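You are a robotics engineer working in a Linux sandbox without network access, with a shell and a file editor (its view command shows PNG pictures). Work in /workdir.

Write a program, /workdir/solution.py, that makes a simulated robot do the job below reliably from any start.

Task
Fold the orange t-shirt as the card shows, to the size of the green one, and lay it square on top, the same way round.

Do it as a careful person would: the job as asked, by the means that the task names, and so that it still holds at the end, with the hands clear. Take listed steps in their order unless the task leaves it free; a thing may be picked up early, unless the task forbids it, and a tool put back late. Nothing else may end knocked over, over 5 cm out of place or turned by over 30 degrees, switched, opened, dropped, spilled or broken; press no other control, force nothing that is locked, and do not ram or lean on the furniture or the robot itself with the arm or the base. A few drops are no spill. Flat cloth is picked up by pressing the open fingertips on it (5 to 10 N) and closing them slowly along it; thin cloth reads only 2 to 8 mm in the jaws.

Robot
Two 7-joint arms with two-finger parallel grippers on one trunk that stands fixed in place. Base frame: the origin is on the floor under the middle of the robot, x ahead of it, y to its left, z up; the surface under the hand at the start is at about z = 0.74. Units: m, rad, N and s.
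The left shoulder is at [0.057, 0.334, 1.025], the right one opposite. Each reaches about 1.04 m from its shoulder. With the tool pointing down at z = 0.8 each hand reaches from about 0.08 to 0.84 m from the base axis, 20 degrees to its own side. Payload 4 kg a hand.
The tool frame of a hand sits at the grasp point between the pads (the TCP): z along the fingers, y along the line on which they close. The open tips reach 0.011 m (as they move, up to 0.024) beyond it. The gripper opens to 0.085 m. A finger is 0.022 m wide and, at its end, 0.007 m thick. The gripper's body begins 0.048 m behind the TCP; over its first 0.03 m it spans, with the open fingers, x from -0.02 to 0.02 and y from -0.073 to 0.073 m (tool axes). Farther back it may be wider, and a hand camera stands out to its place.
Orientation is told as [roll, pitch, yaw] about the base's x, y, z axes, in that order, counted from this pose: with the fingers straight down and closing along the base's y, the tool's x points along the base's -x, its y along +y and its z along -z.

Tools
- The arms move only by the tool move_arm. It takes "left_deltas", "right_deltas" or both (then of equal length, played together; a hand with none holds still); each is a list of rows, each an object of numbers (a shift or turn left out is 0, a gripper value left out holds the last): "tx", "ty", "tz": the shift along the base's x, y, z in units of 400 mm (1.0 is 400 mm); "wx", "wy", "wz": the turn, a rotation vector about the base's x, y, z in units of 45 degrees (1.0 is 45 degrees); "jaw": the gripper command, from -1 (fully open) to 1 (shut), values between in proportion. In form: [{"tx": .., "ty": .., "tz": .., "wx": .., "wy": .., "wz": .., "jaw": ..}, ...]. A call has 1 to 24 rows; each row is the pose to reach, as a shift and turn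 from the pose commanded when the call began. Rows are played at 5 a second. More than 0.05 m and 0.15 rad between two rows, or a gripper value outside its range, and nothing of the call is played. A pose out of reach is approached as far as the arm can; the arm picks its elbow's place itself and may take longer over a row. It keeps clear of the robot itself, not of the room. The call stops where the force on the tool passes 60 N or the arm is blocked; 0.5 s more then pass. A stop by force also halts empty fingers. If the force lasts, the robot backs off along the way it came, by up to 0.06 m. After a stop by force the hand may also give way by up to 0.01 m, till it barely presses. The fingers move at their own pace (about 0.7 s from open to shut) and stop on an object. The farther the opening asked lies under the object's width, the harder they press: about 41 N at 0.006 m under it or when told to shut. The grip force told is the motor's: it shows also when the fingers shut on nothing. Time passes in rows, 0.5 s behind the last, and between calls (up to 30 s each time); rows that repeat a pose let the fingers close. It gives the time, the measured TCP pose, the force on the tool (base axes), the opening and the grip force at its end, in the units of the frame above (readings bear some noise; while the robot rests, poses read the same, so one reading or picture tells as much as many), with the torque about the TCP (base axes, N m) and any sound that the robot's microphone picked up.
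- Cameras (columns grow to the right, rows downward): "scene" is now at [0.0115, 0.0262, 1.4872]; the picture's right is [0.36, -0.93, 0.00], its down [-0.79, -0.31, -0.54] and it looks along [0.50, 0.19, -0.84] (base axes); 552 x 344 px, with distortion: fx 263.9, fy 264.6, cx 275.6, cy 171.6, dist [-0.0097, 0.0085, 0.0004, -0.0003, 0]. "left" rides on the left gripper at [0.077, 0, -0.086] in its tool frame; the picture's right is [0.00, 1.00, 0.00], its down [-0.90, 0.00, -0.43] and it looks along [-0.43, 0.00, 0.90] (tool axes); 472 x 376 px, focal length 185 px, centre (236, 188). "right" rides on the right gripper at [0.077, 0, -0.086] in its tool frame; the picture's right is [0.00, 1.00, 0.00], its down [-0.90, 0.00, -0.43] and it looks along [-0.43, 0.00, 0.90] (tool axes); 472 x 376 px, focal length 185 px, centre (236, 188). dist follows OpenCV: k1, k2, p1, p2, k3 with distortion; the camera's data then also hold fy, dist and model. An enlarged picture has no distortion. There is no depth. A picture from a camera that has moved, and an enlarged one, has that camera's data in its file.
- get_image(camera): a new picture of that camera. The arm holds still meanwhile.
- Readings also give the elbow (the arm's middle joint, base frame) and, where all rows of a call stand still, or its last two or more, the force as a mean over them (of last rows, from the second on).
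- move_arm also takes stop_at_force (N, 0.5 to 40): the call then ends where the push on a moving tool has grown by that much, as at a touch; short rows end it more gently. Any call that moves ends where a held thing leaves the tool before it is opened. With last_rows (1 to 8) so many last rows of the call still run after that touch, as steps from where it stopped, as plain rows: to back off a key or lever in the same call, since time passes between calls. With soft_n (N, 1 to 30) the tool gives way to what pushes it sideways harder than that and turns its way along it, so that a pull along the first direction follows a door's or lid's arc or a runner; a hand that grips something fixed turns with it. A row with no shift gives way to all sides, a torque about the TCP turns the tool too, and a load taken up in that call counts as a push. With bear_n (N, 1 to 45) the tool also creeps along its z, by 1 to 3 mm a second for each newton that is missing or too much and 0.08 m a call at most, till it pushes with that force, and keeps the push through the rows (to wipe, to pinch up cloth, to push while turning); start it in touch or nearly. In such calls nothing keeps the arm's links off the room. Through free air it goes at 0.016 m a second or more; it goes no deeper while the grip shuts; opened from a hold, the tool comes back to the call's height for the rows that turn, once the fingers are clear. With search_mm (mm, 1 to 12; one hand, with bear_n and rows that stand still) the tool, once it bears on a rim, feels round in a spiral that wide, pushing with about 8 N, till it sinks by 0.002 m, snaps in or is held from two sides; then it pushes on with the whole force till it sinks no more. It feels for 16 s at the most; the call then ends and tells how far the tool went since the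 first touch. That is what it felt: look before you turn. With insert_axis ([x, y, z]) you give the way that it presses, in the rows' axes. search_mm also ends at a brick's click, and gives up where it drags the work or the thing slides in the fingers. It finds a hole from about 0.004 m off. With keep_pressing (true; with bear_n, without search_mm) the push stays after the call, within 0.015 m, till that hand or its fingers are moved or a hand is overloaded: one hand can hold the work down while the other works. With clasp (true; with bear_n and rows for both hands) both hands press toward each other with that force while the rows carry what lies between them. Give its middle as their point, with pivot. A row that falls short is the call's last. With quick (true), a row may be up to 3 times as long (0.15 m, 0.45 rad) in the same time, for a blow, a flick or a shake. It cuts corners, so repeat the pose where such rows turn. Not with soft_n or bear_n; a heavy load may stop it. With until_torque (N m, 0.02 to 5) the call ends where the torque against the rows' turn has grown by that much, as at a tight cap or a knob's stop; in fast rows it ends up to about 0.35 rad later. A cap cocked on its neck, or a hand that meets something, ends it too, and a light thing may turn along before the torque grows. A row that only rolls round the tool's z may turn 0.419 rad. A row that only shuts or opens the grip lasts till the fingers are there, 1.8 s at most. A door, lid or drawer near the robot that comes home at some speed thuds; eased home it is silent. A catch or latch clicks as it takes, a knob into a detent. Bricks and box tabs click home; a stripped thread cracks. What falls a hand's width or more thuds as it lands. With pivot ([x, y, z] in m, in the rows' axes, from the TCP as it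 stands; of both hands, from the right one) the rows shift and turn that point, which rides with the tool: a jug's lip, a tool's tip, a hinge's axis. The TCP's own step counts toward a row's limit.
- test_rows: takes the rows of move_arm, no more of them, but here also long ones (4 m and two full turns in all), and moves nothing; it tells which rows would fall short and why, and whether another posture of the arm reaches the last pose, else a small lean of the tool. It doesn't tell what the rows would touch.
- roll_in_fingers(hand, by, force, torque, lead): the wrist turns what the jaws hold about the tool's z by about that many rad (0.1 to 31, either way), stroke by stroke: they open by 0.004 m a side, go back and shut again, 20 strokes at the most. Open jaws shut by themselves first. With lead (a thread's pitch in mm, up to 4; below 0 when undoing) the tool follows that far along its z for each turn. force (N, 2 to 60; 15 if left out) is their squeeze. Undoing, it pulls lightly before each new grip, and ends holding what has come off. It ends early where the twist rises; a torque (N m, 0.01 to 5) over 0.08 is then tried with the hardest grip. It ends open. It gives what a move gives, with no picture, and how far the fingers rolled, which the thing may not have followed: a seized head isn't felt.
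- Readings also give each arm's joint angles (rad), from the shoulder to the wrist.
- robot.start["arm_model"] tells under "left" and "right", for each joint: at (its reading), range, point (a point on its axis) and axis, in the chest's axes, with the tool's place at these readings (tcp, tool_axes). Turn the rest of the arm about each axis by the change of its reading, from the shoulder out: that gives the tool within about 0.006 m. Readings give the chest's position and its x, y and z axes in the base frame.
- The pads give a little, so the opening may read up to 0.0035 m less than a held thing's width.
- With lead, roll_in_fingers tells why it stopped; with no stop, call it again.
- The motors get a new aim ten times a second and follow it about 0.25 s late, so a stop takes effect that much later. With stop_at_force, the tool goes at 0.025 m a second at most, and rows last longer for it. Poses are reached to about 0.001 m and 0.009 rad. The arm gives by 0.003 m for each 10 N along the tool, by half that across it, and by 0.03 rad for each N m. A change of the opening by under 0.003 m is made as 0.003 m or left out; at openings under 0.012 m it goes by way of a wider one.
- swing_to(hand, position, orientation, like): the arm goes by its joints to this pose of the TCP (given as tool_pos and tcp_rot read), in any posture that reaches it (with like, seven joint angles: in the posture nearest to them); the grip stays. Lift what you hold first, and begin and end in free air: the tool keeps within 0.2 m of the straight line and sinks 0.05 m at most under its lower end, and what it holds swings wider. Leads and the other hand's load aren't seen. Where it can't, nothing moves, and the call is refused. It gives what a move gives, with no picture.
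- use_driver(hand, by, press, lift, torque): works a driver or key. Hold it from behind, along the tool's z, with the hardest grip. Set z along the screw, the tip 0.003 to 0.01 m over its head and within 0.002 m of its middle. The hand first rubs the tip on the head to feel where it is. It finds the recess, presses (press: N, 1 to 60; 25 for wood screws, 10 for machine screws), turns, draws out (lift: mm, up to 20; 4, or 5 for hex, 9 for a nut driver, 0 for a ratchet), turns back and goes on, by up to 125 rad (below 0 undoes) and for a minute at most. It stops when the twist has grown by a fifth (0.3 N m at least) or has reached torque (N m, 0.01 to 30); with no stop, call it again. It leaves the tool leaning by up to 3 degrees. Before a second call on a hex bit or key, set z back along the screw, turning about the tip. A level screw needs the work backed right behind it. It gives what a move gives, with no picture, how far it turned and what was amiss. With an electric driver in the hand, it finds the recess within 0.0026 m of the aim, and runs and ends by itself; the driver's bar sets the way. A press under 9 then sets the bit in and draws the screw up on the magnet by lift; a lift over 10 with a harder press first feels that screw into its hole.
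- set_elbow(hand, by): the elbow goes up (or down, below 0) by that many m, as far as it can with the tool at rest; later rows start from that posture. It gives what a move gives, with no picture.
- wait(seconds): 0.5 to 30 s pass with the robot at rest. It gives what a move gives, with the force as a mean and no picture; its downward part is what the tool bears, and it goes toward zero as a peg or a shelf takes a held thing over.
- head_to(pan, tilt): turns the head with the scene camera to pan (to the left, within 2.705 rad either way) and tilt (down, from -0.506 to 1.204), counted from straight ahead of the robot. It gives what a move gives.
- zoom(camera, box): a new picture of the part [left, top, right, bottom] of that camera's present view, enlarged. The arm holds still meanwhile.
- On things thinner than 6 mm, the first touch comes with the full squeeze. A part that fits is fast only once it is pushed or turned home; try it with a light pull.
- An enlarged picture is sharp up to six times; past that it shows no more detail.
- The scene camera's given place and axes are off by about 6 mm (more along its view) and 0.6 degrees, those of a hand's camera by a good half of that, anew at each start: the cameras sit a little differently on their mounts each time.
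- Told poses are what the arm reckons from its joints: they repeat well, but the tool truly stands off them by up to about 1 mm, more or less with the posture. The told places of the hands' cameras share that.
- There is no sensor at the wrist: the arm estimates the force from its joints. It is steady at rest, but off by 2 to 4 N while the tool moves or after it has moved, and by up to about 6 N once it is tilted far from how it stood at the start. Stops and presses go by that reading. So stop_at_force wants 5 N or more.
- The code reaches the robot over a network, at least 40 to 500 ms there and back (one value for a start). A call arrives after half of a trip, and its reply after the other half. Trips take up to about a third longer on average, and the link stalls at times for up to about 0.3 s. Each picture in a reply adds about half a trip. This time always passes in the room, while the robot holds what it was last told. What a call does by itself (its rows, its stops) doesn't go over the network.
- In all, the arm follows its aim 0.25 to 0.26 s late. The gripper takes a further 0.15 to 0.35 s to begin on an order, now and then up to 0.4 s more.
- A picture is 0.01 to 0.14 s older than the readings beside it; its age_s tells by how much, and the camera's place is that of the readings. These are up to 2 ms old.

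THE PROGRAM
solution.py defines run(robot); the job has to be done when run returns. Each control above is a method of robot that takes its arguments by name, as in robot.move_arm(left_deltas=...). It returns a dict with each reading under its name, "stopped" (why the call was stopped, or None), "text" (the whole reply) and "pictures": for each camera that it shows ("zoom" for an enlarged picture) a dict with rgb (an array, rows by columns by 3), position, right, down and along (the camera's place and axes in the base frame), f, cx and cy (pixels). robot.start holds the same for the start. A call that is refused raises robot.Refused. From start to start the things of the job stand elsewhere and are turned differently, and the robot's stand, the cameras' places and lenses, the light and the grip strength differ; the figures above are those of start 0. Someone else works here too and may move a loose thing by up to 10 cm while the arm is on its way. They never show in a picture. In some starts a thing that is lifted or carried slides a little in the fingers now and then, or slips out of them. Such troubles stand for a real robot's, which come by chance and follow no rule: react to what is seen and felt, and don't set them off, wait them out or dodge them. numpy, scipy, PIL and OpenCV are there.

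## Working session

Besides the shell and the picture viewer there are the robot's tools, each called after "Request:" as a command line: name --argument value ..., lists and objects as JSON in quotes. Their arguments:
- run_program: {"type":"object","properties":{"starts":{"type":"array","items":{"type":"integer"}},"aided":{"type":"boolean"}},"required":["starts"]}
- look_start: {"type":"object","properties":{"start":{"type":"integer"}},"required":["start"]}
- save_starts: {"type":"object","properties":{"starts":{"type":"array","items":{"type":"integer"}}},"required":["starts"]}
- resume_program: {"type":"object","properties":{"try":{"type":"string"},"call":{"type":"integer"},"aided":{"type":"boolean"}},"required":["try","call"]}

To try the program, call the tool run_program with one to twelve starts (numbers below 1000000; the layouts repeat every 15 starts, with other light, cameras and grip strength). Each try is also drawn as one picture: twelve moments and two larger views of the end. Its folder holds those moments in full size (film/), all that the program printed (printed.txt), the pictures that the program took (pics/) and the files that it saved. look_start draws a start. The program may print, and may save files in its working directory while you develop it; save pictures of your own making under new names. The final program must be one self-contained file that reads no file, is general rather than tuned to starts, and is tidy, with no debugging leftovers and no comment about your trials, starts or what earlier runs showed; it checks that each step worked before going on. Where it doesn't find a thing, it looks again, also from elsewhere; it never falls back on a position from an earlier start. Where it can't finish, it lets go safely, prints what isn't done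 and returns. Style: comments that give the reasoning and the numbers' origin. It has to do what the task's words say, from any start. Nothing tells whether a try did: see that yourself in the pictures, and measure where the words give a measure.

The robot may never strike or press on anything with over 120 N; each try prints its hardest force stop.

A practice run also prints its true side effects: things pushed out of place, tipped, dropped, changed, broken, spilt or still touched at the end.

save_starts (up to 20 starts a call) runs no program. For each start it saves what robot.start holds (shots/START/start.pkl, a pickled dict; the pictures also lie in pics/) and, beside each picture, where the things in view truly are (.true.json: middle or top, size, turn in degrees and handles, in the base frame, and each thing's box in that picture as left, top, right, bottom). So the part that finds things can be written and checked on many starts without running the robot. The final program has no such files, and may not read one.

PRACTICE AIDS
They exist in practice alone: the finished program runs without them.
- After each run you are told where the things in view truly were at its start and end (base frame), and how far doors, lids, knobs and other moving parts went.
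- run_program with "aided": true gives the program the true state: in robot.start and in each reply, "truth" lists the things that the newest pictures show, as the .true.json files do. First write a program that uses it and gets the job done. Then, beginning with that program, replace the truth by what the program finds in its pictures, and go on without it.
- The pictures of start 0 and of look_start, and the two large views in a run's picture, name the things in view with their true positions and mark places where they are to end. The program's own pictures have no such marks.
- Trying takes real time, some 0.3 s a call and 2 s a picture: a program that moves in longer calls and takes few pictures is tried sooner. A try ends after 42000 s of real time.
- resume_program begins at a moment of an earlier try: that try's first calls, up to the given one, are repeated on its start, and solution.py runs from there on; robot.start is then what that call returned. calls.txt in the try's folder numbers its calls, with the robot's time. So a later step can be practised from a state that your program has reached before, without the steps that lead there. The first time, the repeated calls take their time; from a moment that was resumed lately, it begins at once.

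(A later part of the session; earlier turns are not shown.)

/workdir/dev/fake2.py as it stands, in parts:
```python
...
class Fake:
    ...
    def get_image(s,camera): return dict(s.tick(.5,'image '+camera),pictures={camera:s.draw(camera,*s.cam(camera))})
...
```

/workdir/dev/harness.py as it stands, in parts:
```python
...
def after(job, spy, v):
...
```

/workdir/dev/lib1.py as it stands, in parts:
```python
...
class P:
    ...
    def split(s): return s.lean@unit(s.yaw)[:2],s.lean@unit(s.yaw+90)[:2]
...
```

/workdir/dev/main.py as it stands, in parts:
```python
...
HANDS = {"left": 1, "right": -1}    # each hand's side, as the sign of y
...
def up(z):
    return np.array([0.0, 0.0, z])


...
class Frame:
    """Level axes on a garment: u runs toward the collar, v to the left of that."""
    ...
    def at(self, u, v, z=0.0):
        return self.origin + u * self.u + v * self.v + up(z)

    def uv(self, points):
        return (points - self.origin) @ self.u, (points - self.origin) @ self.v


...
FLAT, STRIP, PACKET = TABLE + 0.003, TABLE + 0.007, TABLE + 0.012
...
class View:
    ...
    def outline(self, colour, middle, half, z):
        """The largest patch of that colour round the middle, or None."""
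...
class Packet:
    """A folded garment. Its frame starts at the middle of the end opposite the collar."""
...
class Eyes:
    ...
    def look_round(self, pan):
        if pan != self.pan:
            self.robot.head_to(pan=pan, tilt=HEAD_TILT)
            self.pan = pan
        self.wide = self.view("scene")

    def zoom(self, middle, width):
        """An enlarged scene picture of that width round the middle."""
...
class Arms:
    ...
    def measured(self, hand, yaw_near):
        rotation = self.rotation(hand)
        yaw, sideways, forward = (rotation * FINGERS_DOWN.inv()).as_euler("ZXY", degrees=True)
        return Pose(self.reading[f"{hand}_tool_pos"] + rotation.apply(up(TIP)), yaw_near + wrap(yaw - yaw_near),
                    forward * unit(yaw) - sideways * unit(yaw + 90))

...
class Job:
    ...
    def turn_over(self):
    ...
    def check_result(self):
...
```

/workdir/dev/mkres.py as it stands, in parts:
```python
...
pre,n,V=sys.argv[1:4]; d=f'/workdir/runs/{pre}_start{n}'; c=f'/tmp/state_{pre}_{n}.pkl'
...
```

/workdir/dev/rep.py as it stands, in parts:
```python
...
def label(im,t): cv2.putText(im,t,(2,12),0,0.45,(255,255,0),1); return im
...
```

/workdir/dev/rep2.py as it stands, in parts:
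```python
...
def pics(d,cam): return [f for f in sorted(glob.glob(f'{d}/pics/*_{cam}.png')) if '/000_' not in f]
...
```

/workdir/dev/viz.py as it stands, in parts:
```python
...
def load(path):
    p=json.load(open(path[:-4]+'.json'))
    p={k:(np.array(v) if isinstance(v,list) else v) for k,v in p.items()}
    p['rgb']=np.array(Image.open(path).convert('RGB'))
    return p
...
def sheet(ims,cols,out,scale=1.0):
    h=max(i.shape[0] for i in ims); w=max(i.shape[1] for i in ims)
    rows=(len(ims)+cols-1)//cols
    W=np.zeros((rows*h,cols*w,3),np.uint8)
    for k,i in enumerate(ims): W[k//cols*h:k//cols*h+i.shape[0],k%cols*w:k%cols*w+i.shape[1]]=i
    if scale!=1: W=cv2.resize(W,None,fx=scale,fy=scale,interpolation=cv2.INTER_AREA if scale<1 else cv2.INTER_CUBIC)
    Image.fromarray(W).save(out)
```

View /tmp/a.png

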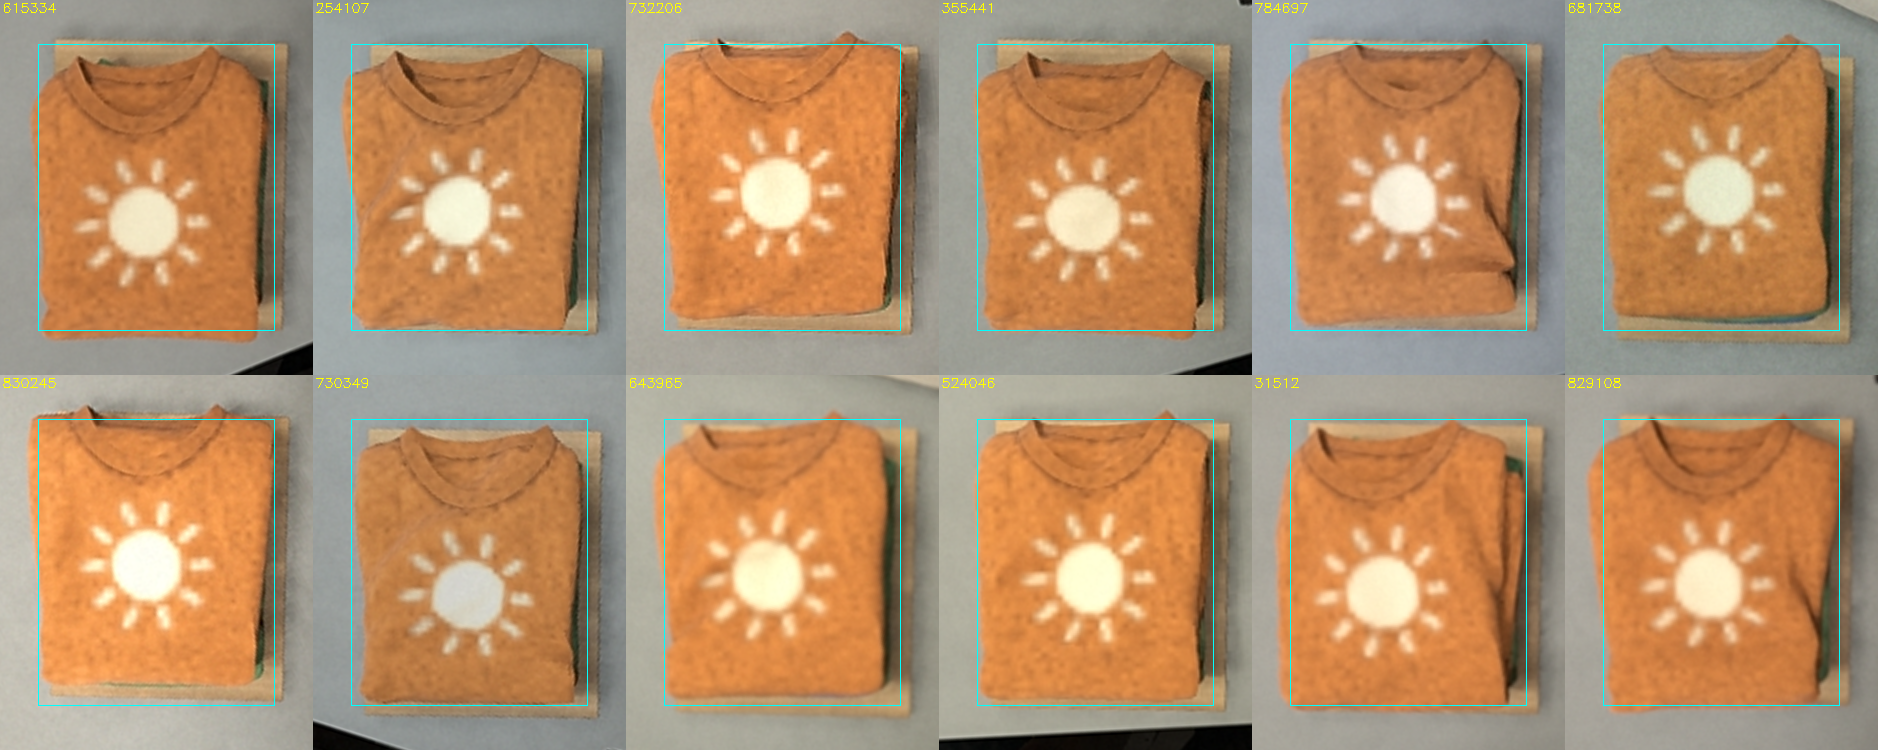

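View /workdir/runs/019_start31512/film.png

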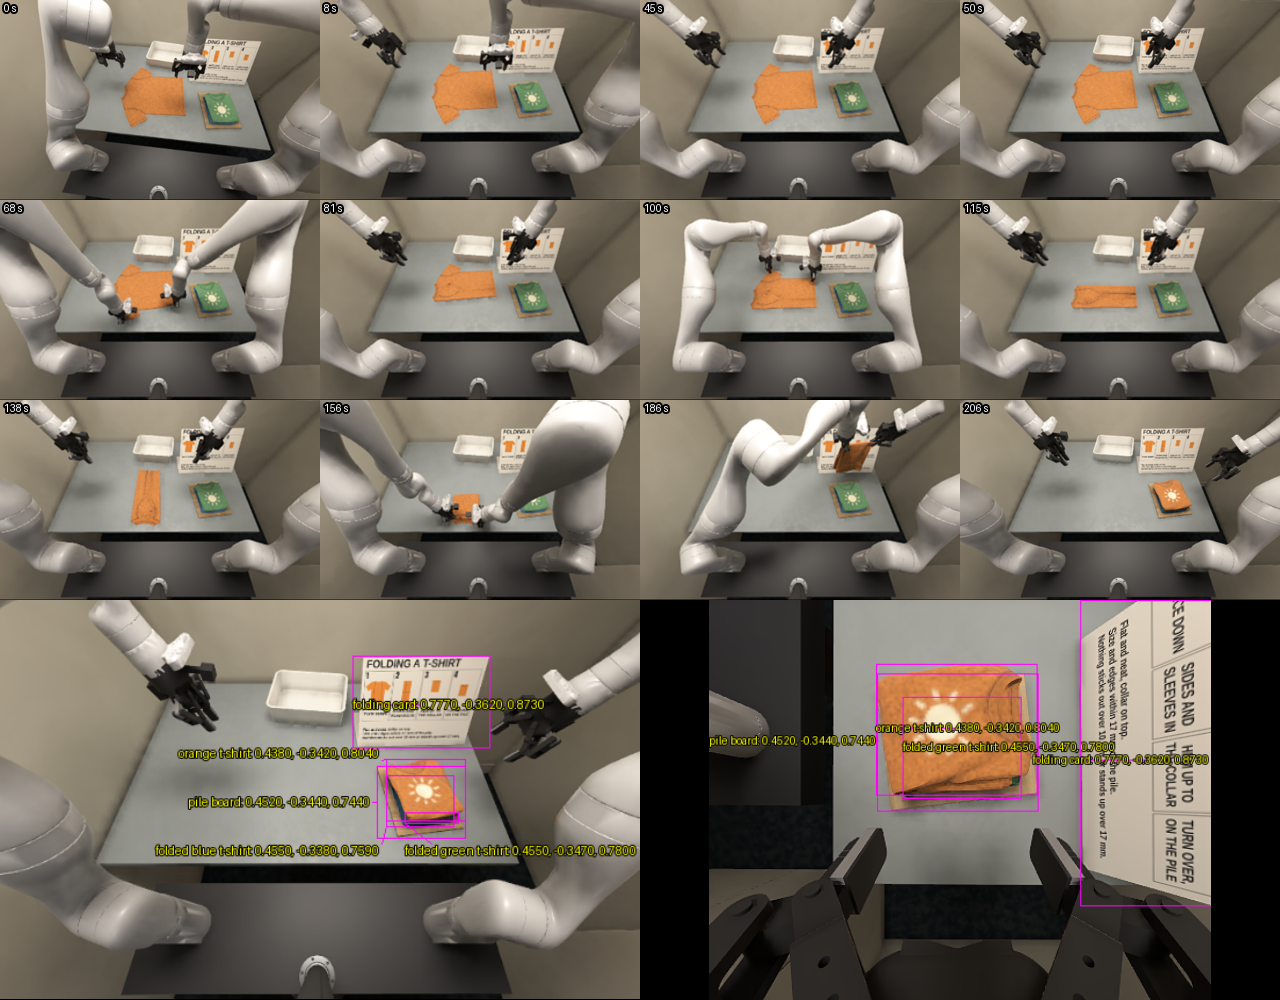

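View /workdir/start0/pics/000_scene.png

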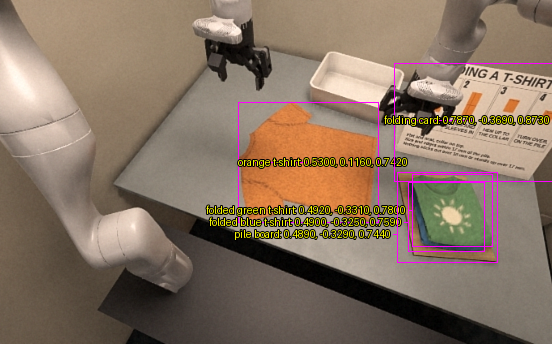

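```bash
cd /workdir/dev; for f in harness.py mk.py rep.py mkres.py res.py vres.py stg2.py viz.py; do echo "=== $f"; cat $f; done
```

```text
=== harness.py


# ======================= development harness =======================
import time as _time, json as _json, traceback as _tb
LOG = open('log.txt', 'w')
def log(*a): print(*a, file=LOG, flush=True)
def mm(x): return np.round(np.array(x) * 1e3).astype(int).tolist()

class Spy:
    def __init__(s, robot):
        s.r = robot; s.start = robot.start; s.Refused = robot.Refused; s.n = 0; s.truth = {}; s.t0 = _time.time(); s.last = robot.start
        s.note(robot.start)
    def note(s, r):
        for t in r.get('truth', []): s.truth[t['name']] = t
    def __getattr__(s, name):
        def call(**kw):
            r = getattr(s.r, name)(**kw); s.n += 1; s.note(r)
            if name in ('move_arm', 'swing_to'):
                s.last = r; out = []
                for h in HANDS:
                    R = Rotation.from_euler('xyz', r[h + '_tcp_rot']) * FINGERS_DOWN
                    out += [h[0], mm(r[h + '_tool_pos'] + R.apply([0, 0, TIP])), 'w%.1f' % (r[h + '_grip_width'] * 1e3), 'F%.0f' % r[h + '_ft_force'][2], 'e%.2f' % r[h + '_elbow'][2], 'q7 %.1f' % r[h + '_joint angles'][6]]
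                ex = [x for x in r['text'].split('\n') if not x.startswith(('left_', 'right_', 'time', 'chest', 'head', 'left joints', 'right joints'))]
                log('[%d] %.1f %.0fs' % (s.n, r['time'], _time.time() - s.t0), name[:2], kw.get('bear_n', ''), *out, *(['!!', ex] if ex and name == 'move_arm' else []))
            else: log('[%d]' % s.n, name, kw.get('camera', ''))
            return r
        return call
    def tell(s, tag):
        T = s.truth.get('orange t-shirt')
        if T: log('   TRUTH', tag, _json.dumps(dict(o=T, g=s.truth.get('folded green t-shirt'))))

def _wrap(owner, name, after):
    f = owner[name] if isinstance(owner, dict) else getattr(owner, name)
    def g(*a, **k):
        r = f(*a, **k); after(r, *a); return r
    if isinstance(owner, dict): owner[name] = g
    else: setattr(owner, name, g)

def side_views(job):
    P = job.pile; c = P.frame.at(P.length / 2, 0)
    job.arms.move({'left': [in_reach('left', facing('left', np.array([0.45, 0.5, 1.05]), 0))]})
    pose = Pose(c + P.frame.v * 0.17 + up(0.825), P.frame.deg - 90, P.frame.v * (45 if c[1] < -0.235 or c[0] < 0.45 else 35), FULL_OPENING)
    job.arms.move({'right': [pose.moved(up(0.1)), pose]}); job.eyes.view('right')
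    job.arms.move({'right': [pose.moved(up(0.1))]})

def after(job, spy, v):
    spy.tell('end'); c = job.pile.frame.at(job.pile.length / 2, 0, 0.8)
    job.eyes.zoom(c, 0.42); side_views(job)
    if v.get('post'):
        globals()[v['post']](job, v)
        try: job.check_pile()
        except Trouble as e: log('CHECK', e)
        spy.tell('post'); side_views(job)

def pat(job, v):
    P = job.pile
    for u in v.get('pat_u', (0.012,)):
        pair = {h: replace(p, opening=v.get('pat_w', 0.0)) for h, p in job.pair(P.frame.at(u, 0, job.pile_top + 0.03), P.frame.deg, 0).items()}
        pair = {h: p.moved(P.frame.v * HANDS[h] * v.get('pat_v', 0)) for h, p in pair.items()}
        job.arms.move({h: [p.moved(up(0.05)), p] for h, p in pair.items()})
        job.arms.move({h: [p] * 8 for h, p in pair.items()}, press=v.get('pat_n', 8))
        job.arms.lift(0.04)

def drag(job, v):
    P = job.pile
    pair = {h: replace(p, opening=0.0) for h, p in job.pair(P.frame.at(0.11, 0, job.pile_top + 0.02), P.frame.deg, 0).items()}
    job.arms.move({h: [p.moved(up(0.06)), p] for h, p in pair.items()})
    d = P.frame.u * v['du'] + P.frame.v * v['dv']
    job.arms.move({h: [p] * 5 + [p.moved(d * t) for t in eased(5)] for h, p in pair.items()}, press=v.get('drag_n', 3))
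    job.arms.lift(0.04)

_run = run
def run(robot):
    G = globals()
    v = VARS.get(str((robot.start['pictures']['scene']['f'], robot.start['left_tool_pos'][0])), {}); log(v)
    G.update(VARS.get('all', {})); G.update({k: x for k, x in v.items() if k.isupper()})
    spy = Spy(robot); jobs = []
    _wrap(Job, '__init__', lambda r, job, *a: jobs.append(job))
    _wrap(Job, 'look', lambda r, *a: spy.tell('look'))
    _wrap(G, 'shirt_frame', lambda r, *a: log('   frame', mm(r[0].origin[:2]), '%.1f' % r[0].deg, mm(r[1])))
    _wrap(G, 'measure_packet', lambda r, *a: log('   packet', mm(r.frame.origin[:2]), '%.1f' % r.frame.deg, mm([r.length, r.width, r.stick_out])))
    _wrap(G, 'calibrate', lambda r, *a: log('   agreement', r[1]))
    _wrap(Outline, 'share_on', lambda r, me, o, w: log('   share %.2f of %d within' % (r, me.clear.sum()), w))
    _wrap(Job, 'survey', lambda r, j: log('   survey', mm([j.length, j.half_width, j.table_edge, j.pile_top])))
    for name in ('slide', 'carry_side', 'carry_hem', 'hang', 'lay_on_pile'):
        _wrap(Job, name, lambda r, *a, name=name: log('   DONE', name))
    _wrap(Job, 'hang', lambda r, j, *a: j.eyes.zoom(r[0] - up(0.11), 0.45))
    _wrap(Job, 'skew_on_pile', lambda r, j: (log('   skew %.1f' % r), spy.tell('laid')))
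    _wrap(Job, 'survey', lambda r, j: __import__('pickle').dump(dict(mounts=j.eyes.mounts), open('mounts.pkl', 'wb')))
    try:
        _run(spy)
        if not VARS.get('all', {}).get('NO_AFTER'): after(jobs[0], spy, v)
    except Exception:
        log(_tb.format_exc()); print(_tb.format_exc()[-80:])
=== mk.py
import pickle,sys
def make(files,vars_,all_={}):
    V={}
    for s,v in vars_.items():
        st=pickle.load(open(f'/workdir/shots/{s}/start.pkl','rb'))
        V[str((st['pictures']['scene']['f'],st['left_tool_pos'][0]))]=v
    assert len(V)==len(vars_)
    V['all']=all_
    open('/workdir/solution.py','w').write(''.join(open('/workdir/dev/'+f).read() for f in files)+'\nVARS='+repr(V)+'\n')
    print(list(vars_))
=== rep.py
import sys,re,json,glob,pickle,os
sys.path.insert(0,'/workdir/dev')
from main import *
from viz import load,sheet
def mm(x): return np.round(np.array(x)*1e3).astype(int).tolist()
class Run:
    def __init__(s,pre,n):
        s.d=f'/workdir/runs/{pre}_start{n}'; s.n=n; s.t=open(s.d+'/log.txt').read(); s.var=s.t.split('\n')[0]
        s.M=pickle.load(open(s.d+'/mounts.pkl','rb'))['mounts'] if os.path.exists(s.d+'/mounts.pkl') else {c:np.zeros(6) for c in MOUNT_ERROR}
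    def truth(s,tag):
        return [(json.loads(m[1]),m.start()) for m in re.finditer(r'TRUTH %s (\{.*\})'%tag,s.t)]
    def view(s,cam,before=None,after=None):
        pat=r'\[(\d+)\] zoom' if cam=='zoom' else r'\[(\d+)\] get_image '+cam
        k=len(re.findall(pat,s.t[:before]))-1 if after is None else len(re.findall(pat,s.t[:after]))
        fs=[f for f in sorted(glob.glob(f'{s.d}/pics/*_{cam}.png')) if '/000_' not in f]
        return View(load(fs[k]),s.M['scene' if cam=='zoom' else cam])
def rect(view,F,z,u=(-0.15,0.15),v=(-0.125,0.125),step=0.0008):
    U,V=np.meshgrid(np.arange(u[1],u[0],-step),np.arange(v[1],v[0],-step),indexing='ij')
    P=F.origin+U[...,None]*F.u+V[...,None]*F.v+up(z)
    im=cv2.remap(view.picture['rgb'],(view.pixels(P)-0.5).astype(np.float32),None,cv2.INTER_CUBIC)
    return im,lambda a,b:(int((v[1]-b)/step),int((u[1]-a)/step))
def label(im,t): cv2.putText(im,t,(2,12),0,0.45,(255,255,0),1); return im
if __name__=='__main__':
    pre=sys.argv[1]; tag=sys.argv[3] if len(sys.argv)>3 else 'end'; ims=[]; sides=[]
    for n in sys.argv[2].split(','):
        R=Run(pre,n)
        for T,pos in R.truth(tag):
            o,g=T['o'],T['g']; F=Frame(g['centre'],g['yaw']+90); f=lambda P:mm(np.array(F.uv(np.array(P))).T)
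            v=R.view('right',pos); rim=v.outline('orange',F.origin,0.22,0.80); pk=measure_packet(rim,F.deg); u,w=F.uv(rim.points)
            print(n,'top',o['top_z'],'neck',f(o['neck']),'hem',f(o['own_corners'][:2]),'| u',mm([u.min(),u.max()]),'v',mm([w.min(),w.max()]),'LW',mm([pk.length,pk.width]),'ang %.1f'%wrap(pk.frame.deg-F.deg),R.var)
            im,px=rect(v,F,0.80); cv2.rectangle(im,px(.1145,.0945),px(-.1145,-.0945),(0,255,255),1); ims.append(label(im,n))
            try: sides.append(label(R.view('right',after=pos).picture['rgb'][120:300].copy(),n))
            except IndexError: pass
    sheet(ims,int(os.environ.get('C',6)),'/tmp/a.png'); sides and sheet(sides,3,'/tmp/b.png')
=== mkres.py
import sys,os,pickle,base64
from rep2 import *
pre,n,V=sys.argv[1:4]; d=f'/workdir/runs/{pre}_start{n}'; c=f'/tmp/state_{pre}_{n}.pkl'
if not os.path.exists(c):
    M=mounts(d); above=View(load(pics(d,'right')[2]),M['right']); scene=View(load(pics(d,'zoom')[3]),M['scene'])
    mid=above.outline('green',[.45,-.3],.3,.78).middle; top=top_height(scene,above,mid); rim=above.outline('green',mid,.2,top-.006); P=measure_packet(rim,folded_collar_heading(rim))
    pickle.dump(dict(mounts=M,frame=(P.frame.origin,P.frame.deg),size=(P.length,P.width),top=top),open(c,'wb')); print(top,P.frame.origin,P.frame.deg,P.length,P.width)
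open('/workdir/solution.py','w').write(open('main.py').read()+open('res.py').read()+f'\nSTATE={base64.b64encode(open(c,"rb").read())!r}\nV=dict({V})\n')
=== res.py

# ======================= resume harness =======================
import pickle as _p, base64 as _b
def mm(x): return np.round(np.array(x) * 1e3).astype(int).tolist()
def laying_down(self, turn):
    line = Frame(self.pile.frame.at(V.get('inside', 0.042), 0), self.pile.frame.deg + turn)
    draw = V.get('draw', 0); el = V.get('lean', 0)
    run = self.pile.length + V.get('beyond', LAY_BEYOND) - LAY_INSIDE
    high, low = self.pile_top + self.pile.length + CLEARANCE, self.pile_top + V.get('h', LAY_HEIGHT)
    ready = high - 0.04
    holds = [np.r_[line.at(run + draw, 0, high + (ready - high) * t), line.deg, LAY_LEAN] for t in (0, *eased(3))]
    for t in eased(18):
        bow = V.get('bow', 0.3) * t * (1 - t)
        holds.append(np.r_[line.at(draw + run * (1 - t - bow), 0, low + (ready - low) * (1 - t + bow)), line.deg, LAY_LEAN * (1 - t) + el * t])
    if draw: holds += [np.r_[line.at(draw * (1 - t), 0, low + V.get('dz', 0) * t), line.deg, el] for t in eased(3)]
    return holds
def run(robot):
    job = Job(robot); S = _p.loads(_b.b64decode(STATE)); A = job.arms
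    job.eyes.mounts = S['mounts']; job.pile = Packet(Frame(*S['frame']), *S['size'], 0); job.pile_top = S['top']
    A.pose = {h: A.measured(h, 90 * s) for h, s in HANDS.items()}
    deg = heading(A.pose['left'].tip - A.pose['right'].tip) - 90
    hold = np.r_[np.mean([p.tip for p in A.pose.values()], 0), deg, LAY_LEAN]
    above, *holds = laying_down(job, deg - job.pile.frame.deg)
    job.convey(hold, above); A.move(job.ways_of(holds))
    def tell(tag, r):
        T = {t['name']: t for t in r.get('truth', [])}; o = T.get('orange t-shirt'); g = T.get('folded green t-shirt')
        if o and g:
            F = Frame(g['centre'], g['yaw'] + 90); f = lambda P: mm(np.array(F.uv(np.array(P))).T)
            print(tag, 'top', o['top_z'], 'neck', f(o['neck']), 'hem', f(o['own_corners'][:2]), 'mid', f(o['centre']))
    print(V); robot.get_image(camera='left'); tell('laid', robot.get_image(camera='right'))
    A.release(HANDS, -job.pile.frame.u, wipe=V.get('wipe', 0.05), rise=V.get('rise', 0.002))
    try: job.check_result()
    except Trouble as e: print(e)
    tell('end', robot.get_image(camera='right'))
    P = job.pile; c = P.frame.at(P.length / 2, 0); job.eyes.look_round(0.0); job.eyes.zoom(c + up(0.8), 0.4)
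=== vres.py
from rep2 import *
import pickle
ims=[]
for name in sys.argv[1:]:
    d=glob.glob(f'/workdir/runs/{name}_start*')[0]; n=d.split('start')[1]; S=pickle.load(open(glob.glob(f'/tmp/state_*_{n}.pkl')[0],'rb'))
    F=Frame(*S['frame']); F=Frame(F.at(.111,0),F.deg); R=pics(d,'right'); t=open(d+'/printed.txt').read().split('\n')[0]
    a=load(R[-3])['rgb'][:250,150:]; a=cv2.resize(a,(312,242))
    b,px=rect(View(load(R[-1]),S['mounts']['right']),F,0.803,u=(-.135,.135)); cv2.rectangle(b,px(.1145,.0945),px(-.1145,-.0945),(0,255,255),1)
    c=cv2.resize(load(pics(d,'zoom')[-1])['rgb'][20:320,100:452],(312,266))
    ims.append(label(np.vstack([a,b[:,:312],c]).copy(),name+' '+t.replace("'",'').replace('0.0','.0').replace(' ','')))
sheet(ims,6,'/tmp/a.png')
=== stg2.py
from rep2 import *
pre=sys.argv[1]; ims=[]
for n in sys.argv[2].split(','):
    d=f'/workdir/runs/{pre}_start{n}'; M=mounts(d); Z=[]
    for f in pics(d,'zoom'):
        v=View(load(f),M['scene'])
        if v.picture['f']<700*264/264 or True:
            rim=v.outline('orange',[.55,.1],.35,STRIP)
            if rim is not None and rim.whole and abs(v.hit(np.array([0,0,1.]),STRIP)[1]-rim.middle[1])<.12: Z.append((f,v,rim))
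    P=[(f,v,measure_packet(r,180)) for f,v,r in Z if np.ptp(r.points[:,1])<.23]
    strip=[p for p in P if p[2].length>.4][-1]; pk=[p for p in P if p[2].length<.26][-1]
    a=rect(strip[1],strip[2].frame,.75,u=(-.02,.47),v=(-.125,.125),step=.001)[0][::-1,::-1]
    b=rect(pk[1],pk[2].frame,.755,u=(-.01,.235),v=(-.125,.125),step=.001)[0][:,::-1]
    c=cv2.resize(load(pics(d,'right')[-2])['rgb'][:260,190:450],(250,245)); c=cv2.resize(np.rot90(c).copy(),(250,245))
    w=min(a.shape[1],b.shape[1],250); col=np.vstack([b[:245,:w],c[:,:w]])
    ims.append(label(np.hstack([a[:490,:w],col[:490]]).copy(),n)); print(n,pk[0][-12:],pk[2].frame.deg,mm([pk[2].length,pk[2].width]))
sheet(ims,3,'/tmp/a.png')
=== viz.py
import numpy as np, cv2, json, glob, os
from PIL import Image
def load(path):
    p=json.load(open(path[:-4]+'.json'))
    p={k:(np.array(v) if isinstance(v,list) else v) for k,v in p.items()}
    p['rgb']=np.array(Image.open(path).convert('RGB'))
    return p
def project(p,P):
    d=np.asarray(P,float)-p['position']
    z=d@p['along']; x=d@p['right']/z; y=d@p['down']/z
    if 'dist' in p and p['dist'] is not None:
        k1,k2,p1,p2,k3=p['dist']; r2=x*x+y*y; k=1+k1*r2+k2*r2**2+k3*r2**3
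        x,y=x*k+2*p1*x*y+p2*(r2+2*x*x), y*k+p1*(r2+2*y*y)+2*p2*x*y
    u=p['cx']+p['f']*x; v=p['cy']+p.get('fy',p['f'])*y
    u=np.where(z>0,u,-1e4)
    return np.stack([u,v],-1)
def top(p,z=0.744,x=(0.15,0.95),y=(-0.6,0.65),res=0.001,grid=0.1):
    xs=np.arange(x[1],x[0],-res); ys=np.arange(y[1],y[0],-res)
    X,Y=np.meshgrid(xs,ys,indexing='ij')
    uv=project(p,np.stack([X,Y,np.full_like(X,z)],-1)).astype(np.float32)
    im=cv2.remap(p['rgb'],uv[...,0]-0.5,uv[...,1]-0.5,cv2.INTER_CUBIC)
    if grid:
        for gx in np.arange(np.ceil(x[0]/grid)*grid,x[1],grid):
            r=int(round((x[1]-gx)/res)); cv2.putText(im,'%.2f'%gx,(0,r),0,0.4,(255,255,0),1)
            for gy in np.arange(np.ceil(y[0]/grid)*grid,y[1],grid):
                c=int(round((y[1]-gy)/res)); cv2.drawMarker(im,(c,r),(0,255,255),cv2.MARKER_CROSS,7,1)
                cv2.putText(im,'%.2f'%gy,(c-15,10),0,0.4,(255,255,0),1)
    return im
def sheet(ims,cols,out,scale=1.0):
    h=max(i.shape[0] for i in ims); w=max(i.shape[1] for i in ims)
    rows=(len(ims)+cols-1)//cols
    W=np.zeros((rows*h,cols*w,3),np.uint8)
    for k,i in enumerate(ims): W[k//cols*h:k//cols*h+i.shape[0],k%cols*w:k%cols*w+i.shape[1]]=i
    if scale!=1: W=cv2.resize(W,None,fx=scale,fy=scale,interpolation=cv2.INTER_AREA if scale<1 else cv2.INTER_CUBIC)
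    Image.fromarray(W).save(out)
```

```bash
cd /workdir; cut -c1-150 runs/019_start31512/calls.txt; ls runs/019_start31512/pics | grep png | tr '\n' ' '; python - <<'E'
import json,glob
f=sorted(glob.glob('/workdir/shots/*/pics/*scene*.true.json'))[0]; print(f)
for t in json.load(open(f)) if isinstance(json.load(open(f)),list) else json.load(open(f)).items(): print(str(t)[:900])
E
ls runs | tr '\n' ' '
```

```text
1 1.3 s head_to
2 1.8 s get_image
3 8.4 s swing_to
4 22.5 s swing_to
5 22.9 s get_image
6 23.5 s get_image
7 34.4 s swing_to
8 45.0 s swing_to
9 45.4 s get_image
10 46.0 s get_image
11 46.7 s zoom
12 48.2 s get_image
13 49.0 s zoom
14 49.9 s get_image
15 51.1 s zoom
16 54.0 s move_arm
17 54.4 s get_image
18 55.2 s zoom
19 58.2 s move_arm
20 58.7 s zoom
21 61.9 s move_arm
22 62.4 s get_image
23 63.1 s get_image
24 64.8 s move_arm
25 68.3 s move_arm
26 72.0 s move_arm
27 74.8 s move_arm
28 76.3 s move_arm
29 78.8 s move_arm
30 79.2 s zoom
31 80.7 s move_arm
32 81.1 s zoom
33 83.7 s move_arm
34 84.1 s get_image
35 84.8 s get_image
36 86.6 s move_arm
37 89.4 s move_arm
38 90.8 s move_arm
39 93.3 s move_arm
40 93.8 s zoom
41 96.8 s move_arm
42 97.2 s get_image
43 98.0 s get_image
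44 99.7 s move_arm
45 103.2 s move_arm
46 107.5 s move_arm
47 110.2 s move_arm
48 111.8 s move_arm
49 114.8 s move_arm
50 115.2 s zoom
51 116.7 s move_arm
52 117.2 s zoom
53 118.0 s zoom
54 120.8 s move_arm
55 121.2 s get_image
56 121.9 s get_image
57 123.7 s move_arm
58 128.4 s move_arm
59 130.0 s move_arm
60 132.5 s move_arm
61 134.5 s move_arm
62 138.3 s move_arm
63 138.8 s zoom
64 139.6 s zoom
65 143.2 s move_arm
66 143.6 s get_image
67 144.3 s get_image
68 146.8 s move_arm
69 149.8 s move_arm
70 155.9 s move_arm
71 158.7 s move_arm
72 160.2 s move_arm
73 163.2 s move_arm
74 163.6 s zoom
75 165.0 s move_arm
76 165.5 s zoom
77 166.2 s zoom
78 169.6 s move_arm
79 170.0 s get_image
80 170.7 s get_image
81 172.4 s move_arm
82 175.9 s move_arm
83 180.5 s move_arm
84 186.0 s move_arm
85 186.5 s zoom
86 192.1 s move_arm
87 192.6 s get_image
88 193.3 s get_image
89 197.6 s move_arm
90 198.9 s move_arm
91 203.2 s move_arm
92 205.2 s move_arm
93 205.6 s get_image
000_left.png 000_right.png 000_scene.png 002_scene.png 007_left.png 008_right.png 013_left.png 014_right.png 015_zoom.png 016_scene.png 017_zoom.png 018_scene.png 019_zoom.png 021_right.png 022_zoom.png 025_zoom.png 028_right.png 029_left.png 038_zoom.png 041_zoom.png 043_right.png 044_left.png 051_zoom.png 053_right.png 054_left.png 064_zoom.png 066_zoom.png 067_zoom.png 069_right.png 071_left.png 080_zoom.png 081_zoom.png 083_left.png 084_right.png 093_zoom.png 096_zoom.png 097_zoom.png 099_left.png 100_right.png 107_zoom.png 109_left.png 110_right.png 116_right.png /workdir/shots/0/pics/000_scene.true.json
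('time_s', 0.0)
('things', [{'name': 'orange t-shirt', 'centre': [0.53, 0.116, 0.742], 'corners': [[0.383, -0.129, 0.742], [0.715, -0.101, 0.742], [0.771, 0.252, 0.743], [0.268, 0.209, 0.743]], 'top_z': 0.748, 'own_corners': [[0.715, -0.101, 0.742], [0.383, -0.129, 0.742], [0.268, 0.209, 0.743], [0.771, 0.252, 0.743]], 'lies_open': 1.0, 'neck': [0.512, 0.318, 0.742], 'box': [238, 102, 378, 222]}, {'name': 'folded green t-shirt', 'centre': [0.492, -0.331, 0.78], 'size': [0.189, 0.229, 0.021], 'yaw': -72.0, 'tilt': 0, 'foot_top_z': [0.77, 0.791], 'box': [412, 174, 492, 246]}, {'name': 'folded blue t-shirt', 'centre': [0.49, -0.325, 0.759], 'size': [0.189, 0.229, 0.021], 'yaw': -75.0, 'tilt': 0, 'foot_top_z': [0.747, 0.771], 'box': [408, 182, 484, 251]}, {'name': 'pile board', 'centre': [0.489, -0.329, 0.744], 'size': [0.22, 0.27, 0.009], 'yaw': -74.0, 'tilt': 0, 'foot_top_z': [0.74, 0.749], 'box': [397, 1
002_start0 003_start0 005_start0 005_start15 005_start30 005_start45 006_start0 006_start15 006_start2 006_start3 006_start30 006_start45 006_start5 006_start6 006_start60 006_start75 006_start8 006_start90 007_start0 007_start1 007_start11 007_start14 007_start2 007_start3 007_start4 007_start5 007_start6 007_start7 007_start8 007_start9 008_start0 008_start1 008_start10 008_start12 008_start13 008_start2 008_start3 008_start4 008_start5 008_start6 008_start7 008_start8 009_start0 009_start1 009_start10 009_start11 009_start14 009_start2 009_start3 009_start4 009_start5 009_start6 009_start7 009_start9 010_start0 010_start1 010_start10 010_start11 010_start14 010_start2 010_start3 010_start4 010_start5 010_start6 010_start7 010_start9 011_start1000 011_start1002 011_start1003 011_start1004 011_start1005 011_start1006 011_start1007 011_start1008 011_start1010 011_start1011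 011_start1013 011_start1014 012_start1003 013_start1003 014_start1003 015_start1003 016_start1006 017_start1006 018_start1006 019_start254107 019_start31512 019_start355441 019_start524046 019_start615334 019_start643965 019_start681738 019_start730349 019_start732206 019_start784697 019_start829108 019_start830245 
```

```bash
cd /workdir/dev; cat > stg3.py <<'E'
from rep2 import *
pre=sys.argv[1]; ims=[]
for n in sys.argv[2].split(','):
    d=f'/workdir/runs/{pre}_start{n}'; Z=pics(d,'zoom'); L=pics(d,'left'); R=pics(d,'right')
    print(n,[os.path.basename(f) for f in Z[-3:]+L[-2:]+R[-3:]])
    row=[load(L[-2])['rgb'][:300],load(R[-3])['rgb'][:300],cv2.resize(load(Z[-1])['rgb'],(480,300)),load(L[-1])['rgb'][:300,:330],load(R[-2])['rgb'][:300,142:]]
    ims.append(label(np.hstack(row).copy(),n))
sheet(ims,1,'/tmp/a.png',0.9)
E
python stg3.py 019 784697,31512,829108,524046
```

```text
784697 ['096_zoom.png', '106_zoom.png', '113_zoom.png', '108_left.png', '115_left.png', '109_right.png', '116_right.png', '122_right.png']
31512 ['096_zoom.png', '097_zoom.png', '107_zoom.png', '099_left.png', '109_left.png', '100_right.png', '110_right.png', '116_right.png']
829108 ['108_zoom.png', '115_zoom.png', '122_zoom.png', '117_left.png', '124_left.png', '118_right.png', '125_right.png', '131_right.png']
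524046 ['094_zoom.png', '095_zoom.png', '106_zoom.png', '098_left.png', '108_left.png', '099_right.png', '109_right.png', '115_right.png']
```

View /tmp/a.png

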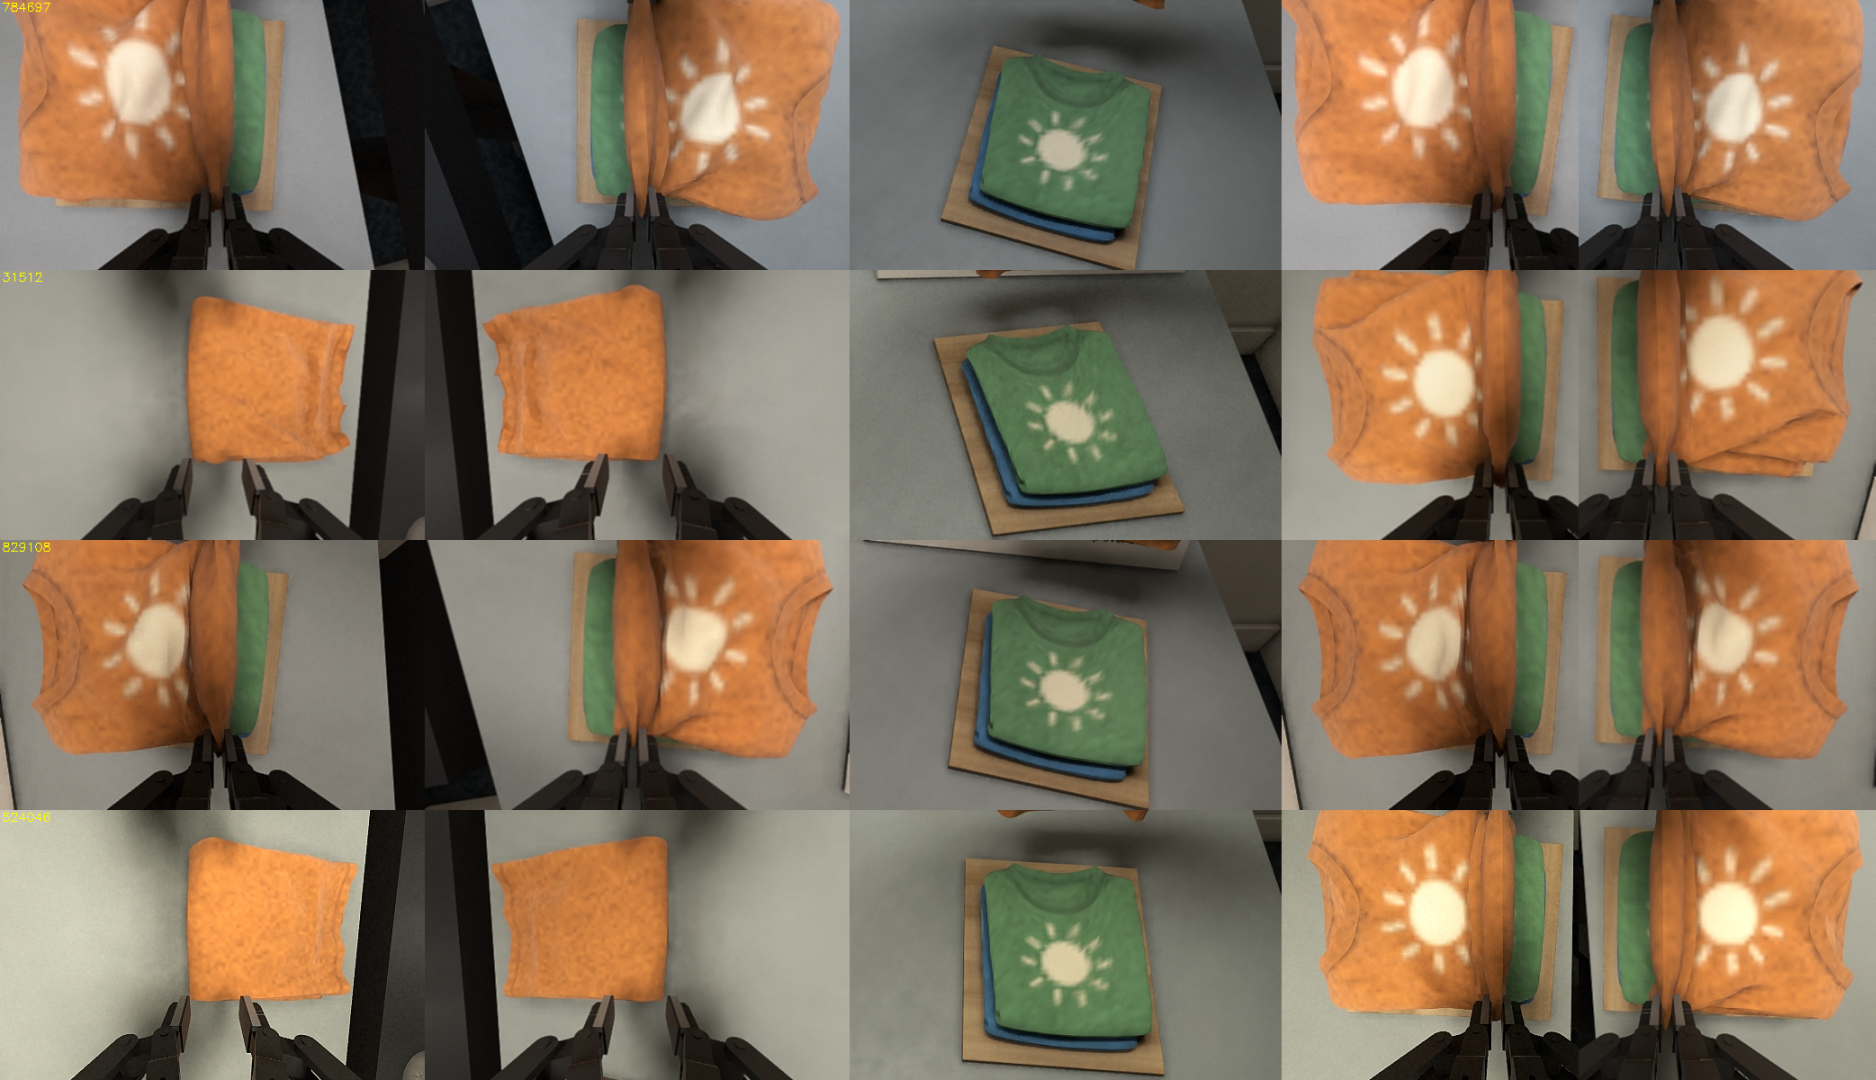

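```bash
cd /workdir/dev; cat > res2.py <<'E'

# ======================= resume harness: from the look before the turn-over =======================
import pickle as _p, base64 as _b, json as _j
def mm(x): return np.round(np.array(x) * 1e3).astype(int).tolist()
def run(robot):
    G = globals(); G.update({k: x for k, x in V.items() if k.isupper()}); print(V)
    job = Job(robot); S = _p.loads(_b.b64decode(STATE)); A = job.arms; E = job.eyes
    E.mounts = S['mounts']; job.pile = Packet(Frame(*S['frame']), *S['size'], 0); job.pile_top = S['top']
    A.pose = {h: A.measured(h, 90 * s) for h, s in HANDS.items()}
    E.pan = 0.0; E.look_round(0.0); job.collar = 180
    c = job.pile.frame.at(job.pile.length / 2, 0, job.pile_top - 0.006)
    job.pile_in_scene = E.zoom(c, 0.5).outline('green', c, 0.2, c[2])
    job.rim = E.wide.outline('orange', [0.55, 0.0], 0.7, PACKET)
    LOG = open('log.txt', 'w'); T = {}
    def shot(tag, mid=None, w=0.4, hands=True):
        rs = [robot.get_image(camera=h) for h in HANDS] if hands else []
        if mid is not None: E.zoom(mid, w)
        for r in rs:
            for t in r.get('truth', []): T[t['name']] = t
        print('SHOT', tag, _j.dumps(dict(T=T, tips={h: p.tip.tolist() for h, p in A.pose.items()}, w=[A.reading[h + '_grip_width'] for h in HANDS])), file=LOG, flush=True)
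    def mid(): return np.mean([p.tip for p in A.pose.values()], 0)
    def wrap_(name, after):
        f = getattr(Job, name)
        def g(*a, **k):
            r = f(*a, **k); after(r); return r
        setattr(Job, name, g)
    if V.get('pics'):
        wrap_('pinch_fold', lambda r: shot('pinched', mid() - [0.08, 0, 0]))
        wrap_('carry', lambda r: shot('hung', mid() - up(0.11), 0.5))
        wrap_('convey', lambda r: shot('conveyed', mid() - up(0.11), 0.5))
    wrap_('skew_on_pile', lambda r: print('skew %.1f' % r, 'w', [round(A.reading[h + '_grip_width'] * 1e3, 1) for h in HANDS]))
    try:
        job.turn_over(); job.check_result()
    except Trouble as e: print(e)
    r = robot.get_image(camera='right'); T = {t['name']: t for t in r.get('truth', [])}; o = T.get('orange t-shirt'); g = T.get('folded green t-shirt')
    if o and g:
        F = Frame(g['centre'], g['yaw'] + 90); f = lambda P: mm(np.array(F.uv(np.array(P))).T)
        print('end top', o['top_z'], 'neck', f(o['neck']), 'hem', f(o['own_corners'][:2]), 'mid', f(o['centre']), 'corners', f(o['corners']))
    E.zoom(c + up(0.02), 0.4)
E
sed -e "s/'res.py'/'res2.py'/" mkres.py > mkres2.py; python mkres2.py 019 31512 "pics=1"
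```

```text
0.785 [ 0.34444535 -0.36201508  0.        ] 9.008309418569517 0.2213181831401566 0.18202054949173246
```

Request:
resume_program --try "019_start31512" --call 74 --aided true

```text
start 31512: the program ran to its end; ended at 214 s after 32 calls; force stops 0; side effects: none; picture: runs/020_start31512/film.png
truly, at the start (base frame, m): orange t-shirt middle [0.53, 0.116, 0.742], its own corners (two of the hem, then the upper outer ends) [[0.711, -0.104, 0.742], [0.379, -0.126, 0.742], [0.27, 0.214, 0.743], [0.774, 0.247, 0.743]], the middle of its top edge [0.516, 0.318, 0.742], 100% lying open; folded green t-shirt middle [0.455, -0.347, 0.78], turned -82.0 degrees; folded blue t-shirt middle [0.455, -0.338, 0.759], turned -84.0 degrees; pile board middle [0.452, -0.344, 0.744], turned -83.0 degrees
truly, at the end (base frame, m): orange t-shirt middle [0.453, -0.345, 0.804], its own corners (two of the hem, then the upper outer ends) [[0.545, -0.293, 0.799], [0.538, -0.377, 0.798], [0.497, -0.297, 0.812], [0.497, -0.368, 0.796]], the middle of its top edge [0.568, -0.32, 0.788], 29% lying open; folded green t-shirt middle [0.455, -0.347, 0.78], turned -82.0 degrees; folded blue t-shirt middle [0.455, -0.338, 0.759], turned -84.0 degrees; pile board middle [0.452, -0.344, 0.744], turned -83.0 degrees; folding card middle [0.777, -0.362, 0.873], turned -89.0 degrees
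{'pics': 1}
skew 0.7 w [6.7, 7.0]
folded and on the pile: 0.230 x 0.202 m on a pile of 0.221 x 0.182, edges within 0.013, 0.005 sticks out
end top 0.825 neck [116, 11] hem [[97, 41], [78, -41]] mid [-2, 2] corners [[-97, -80], [109, -90], [99, 101], [-103, 82]]
```

```bash
cd /workdir/dev; ls ../runs/020_start31512/pics/*.png | xargs -n1 basename | tr '\n' ' '; cat > vres2.py <<'E'
from rep2 import *
d=glob.glob(f'/workdir/runs/{sys.argv[1]}_start*')[0]; Z=pics(d,'zoom'); L=pics(d,'left'); R=pics(d,'right')
g=lambda f:cv2.resize(load(f)['rgb'],(472,376) if 'zoom' not in f else (603,376))
idx=lambda f:int(os.path.basename(f)[:3])
rows=[]
for l in L[1:]:
    r=min(R,key=lambda f:abs(idx(f)-idx(l))); z=min([f for f in Z if idx(f)>idx(l)],key=idx)
    rows.append(np.hstack([g(l),g(r),g(z)]))
sheet(rows,1,'/tmp/a.png',1.0)
E
python vres2.py 020; python -c "
import json,re
for l in open('../runs/020_start31512/log.txt'):
    t,j=l.split(' ',2)[1:]; j=json.loads(j); print(t,j['tips'],j['w']); print('   ',j['T'].get('orange t-shirt'))
"
```

```text
095_zoom.png 096_scene.png 097_zoom.png 099_zoom.png 100_zoom.png 102_left.png 103_right.png 107_left.png 108_right.png 109_zoom.png 112_left.png 113_right.png 114_zoom.png 116_left.png 117_right.png 118_zoom.png 119_zoom.png 122_left.png 123_right.png 129_right.png 130_right.png 131_zoom.png pinched {'left': [0.44693730715386937, 0.15622886803432054, 0.7471396095963019], 'right': [0.4418467340613584, 0.011970120523039699, 0.7469114441055259]} [0.007, 0.0078]
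    {'name': 'orange t-shirt', 'centre': [0.38, 0.085, 0.751], 'corners': [[0.446, -0.003, 0.741], [0.452, 0.165, 0.756], [0.274, 0.167, 0.758], [0.272, 0.001, 0.761]], 'top_z': 0.779, 'own_corners': [[0.268, 0.108, 0.744], [0.272, 0.062, 0.747], [0.366, 0.124, 0.756], [0.361, 0.038, 0.755]], 'lies_open': 0.23, 'neck': [0.279, 0.088, 0.742]}
hung {'left': [0.33600798257124503, 0.16286753389091835, 1.0463437099910706], 'right': [0.3315540737413107, 0.011856145017855313, 1.0463437099910706]} [0.007, 0.007]
    {'name': 'orange t-shirt', 'centre': [0.327, 0.088, 0.967], 'corners': [[0.338, -0.001, 1.008], [0.343, 0.173, 1.001], [0.288, 0.167, 0.873], [0.278, 0.009, 0.877]], 'top_z': 1.071, 'own_corners': [[0.318, 0.117, 0.859], [0.314, 0.049, 0.864], [0.334, 0.129, 0.932], [0.325, 0.046, 0.933]], 'lies_open': 0.08, 'neck': [0.336, 0.092, 0.852]}
conveyed {'left': [0.5956510241065982, -0.24570877834200505, 1.0393181831401566], 'right': [0.6193063227632369, -0.39492239608080953, 1.0393181831401566]} [0.0067, 0.007]
    {'name': 'orange t-shirt', 'centre': [0.608, -0.321, 0.959], 'corners': [[0.587, -0.41, 0.865], [0.636, -0.411, 0.882], [0.601, -0.22, 0.876], [0.565, -0.241, 0.861]], 'top_z': 1.063, 'own_corners': [[0.596, -0.288, 0.848], [0.607, -0.36, 0.855], [0.615, -0.28, 0.918], [0.614, -0.358, 0.922]], 'lies_open': 0.08, 'neck': [0.623, -0.315, 0.847]}
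```

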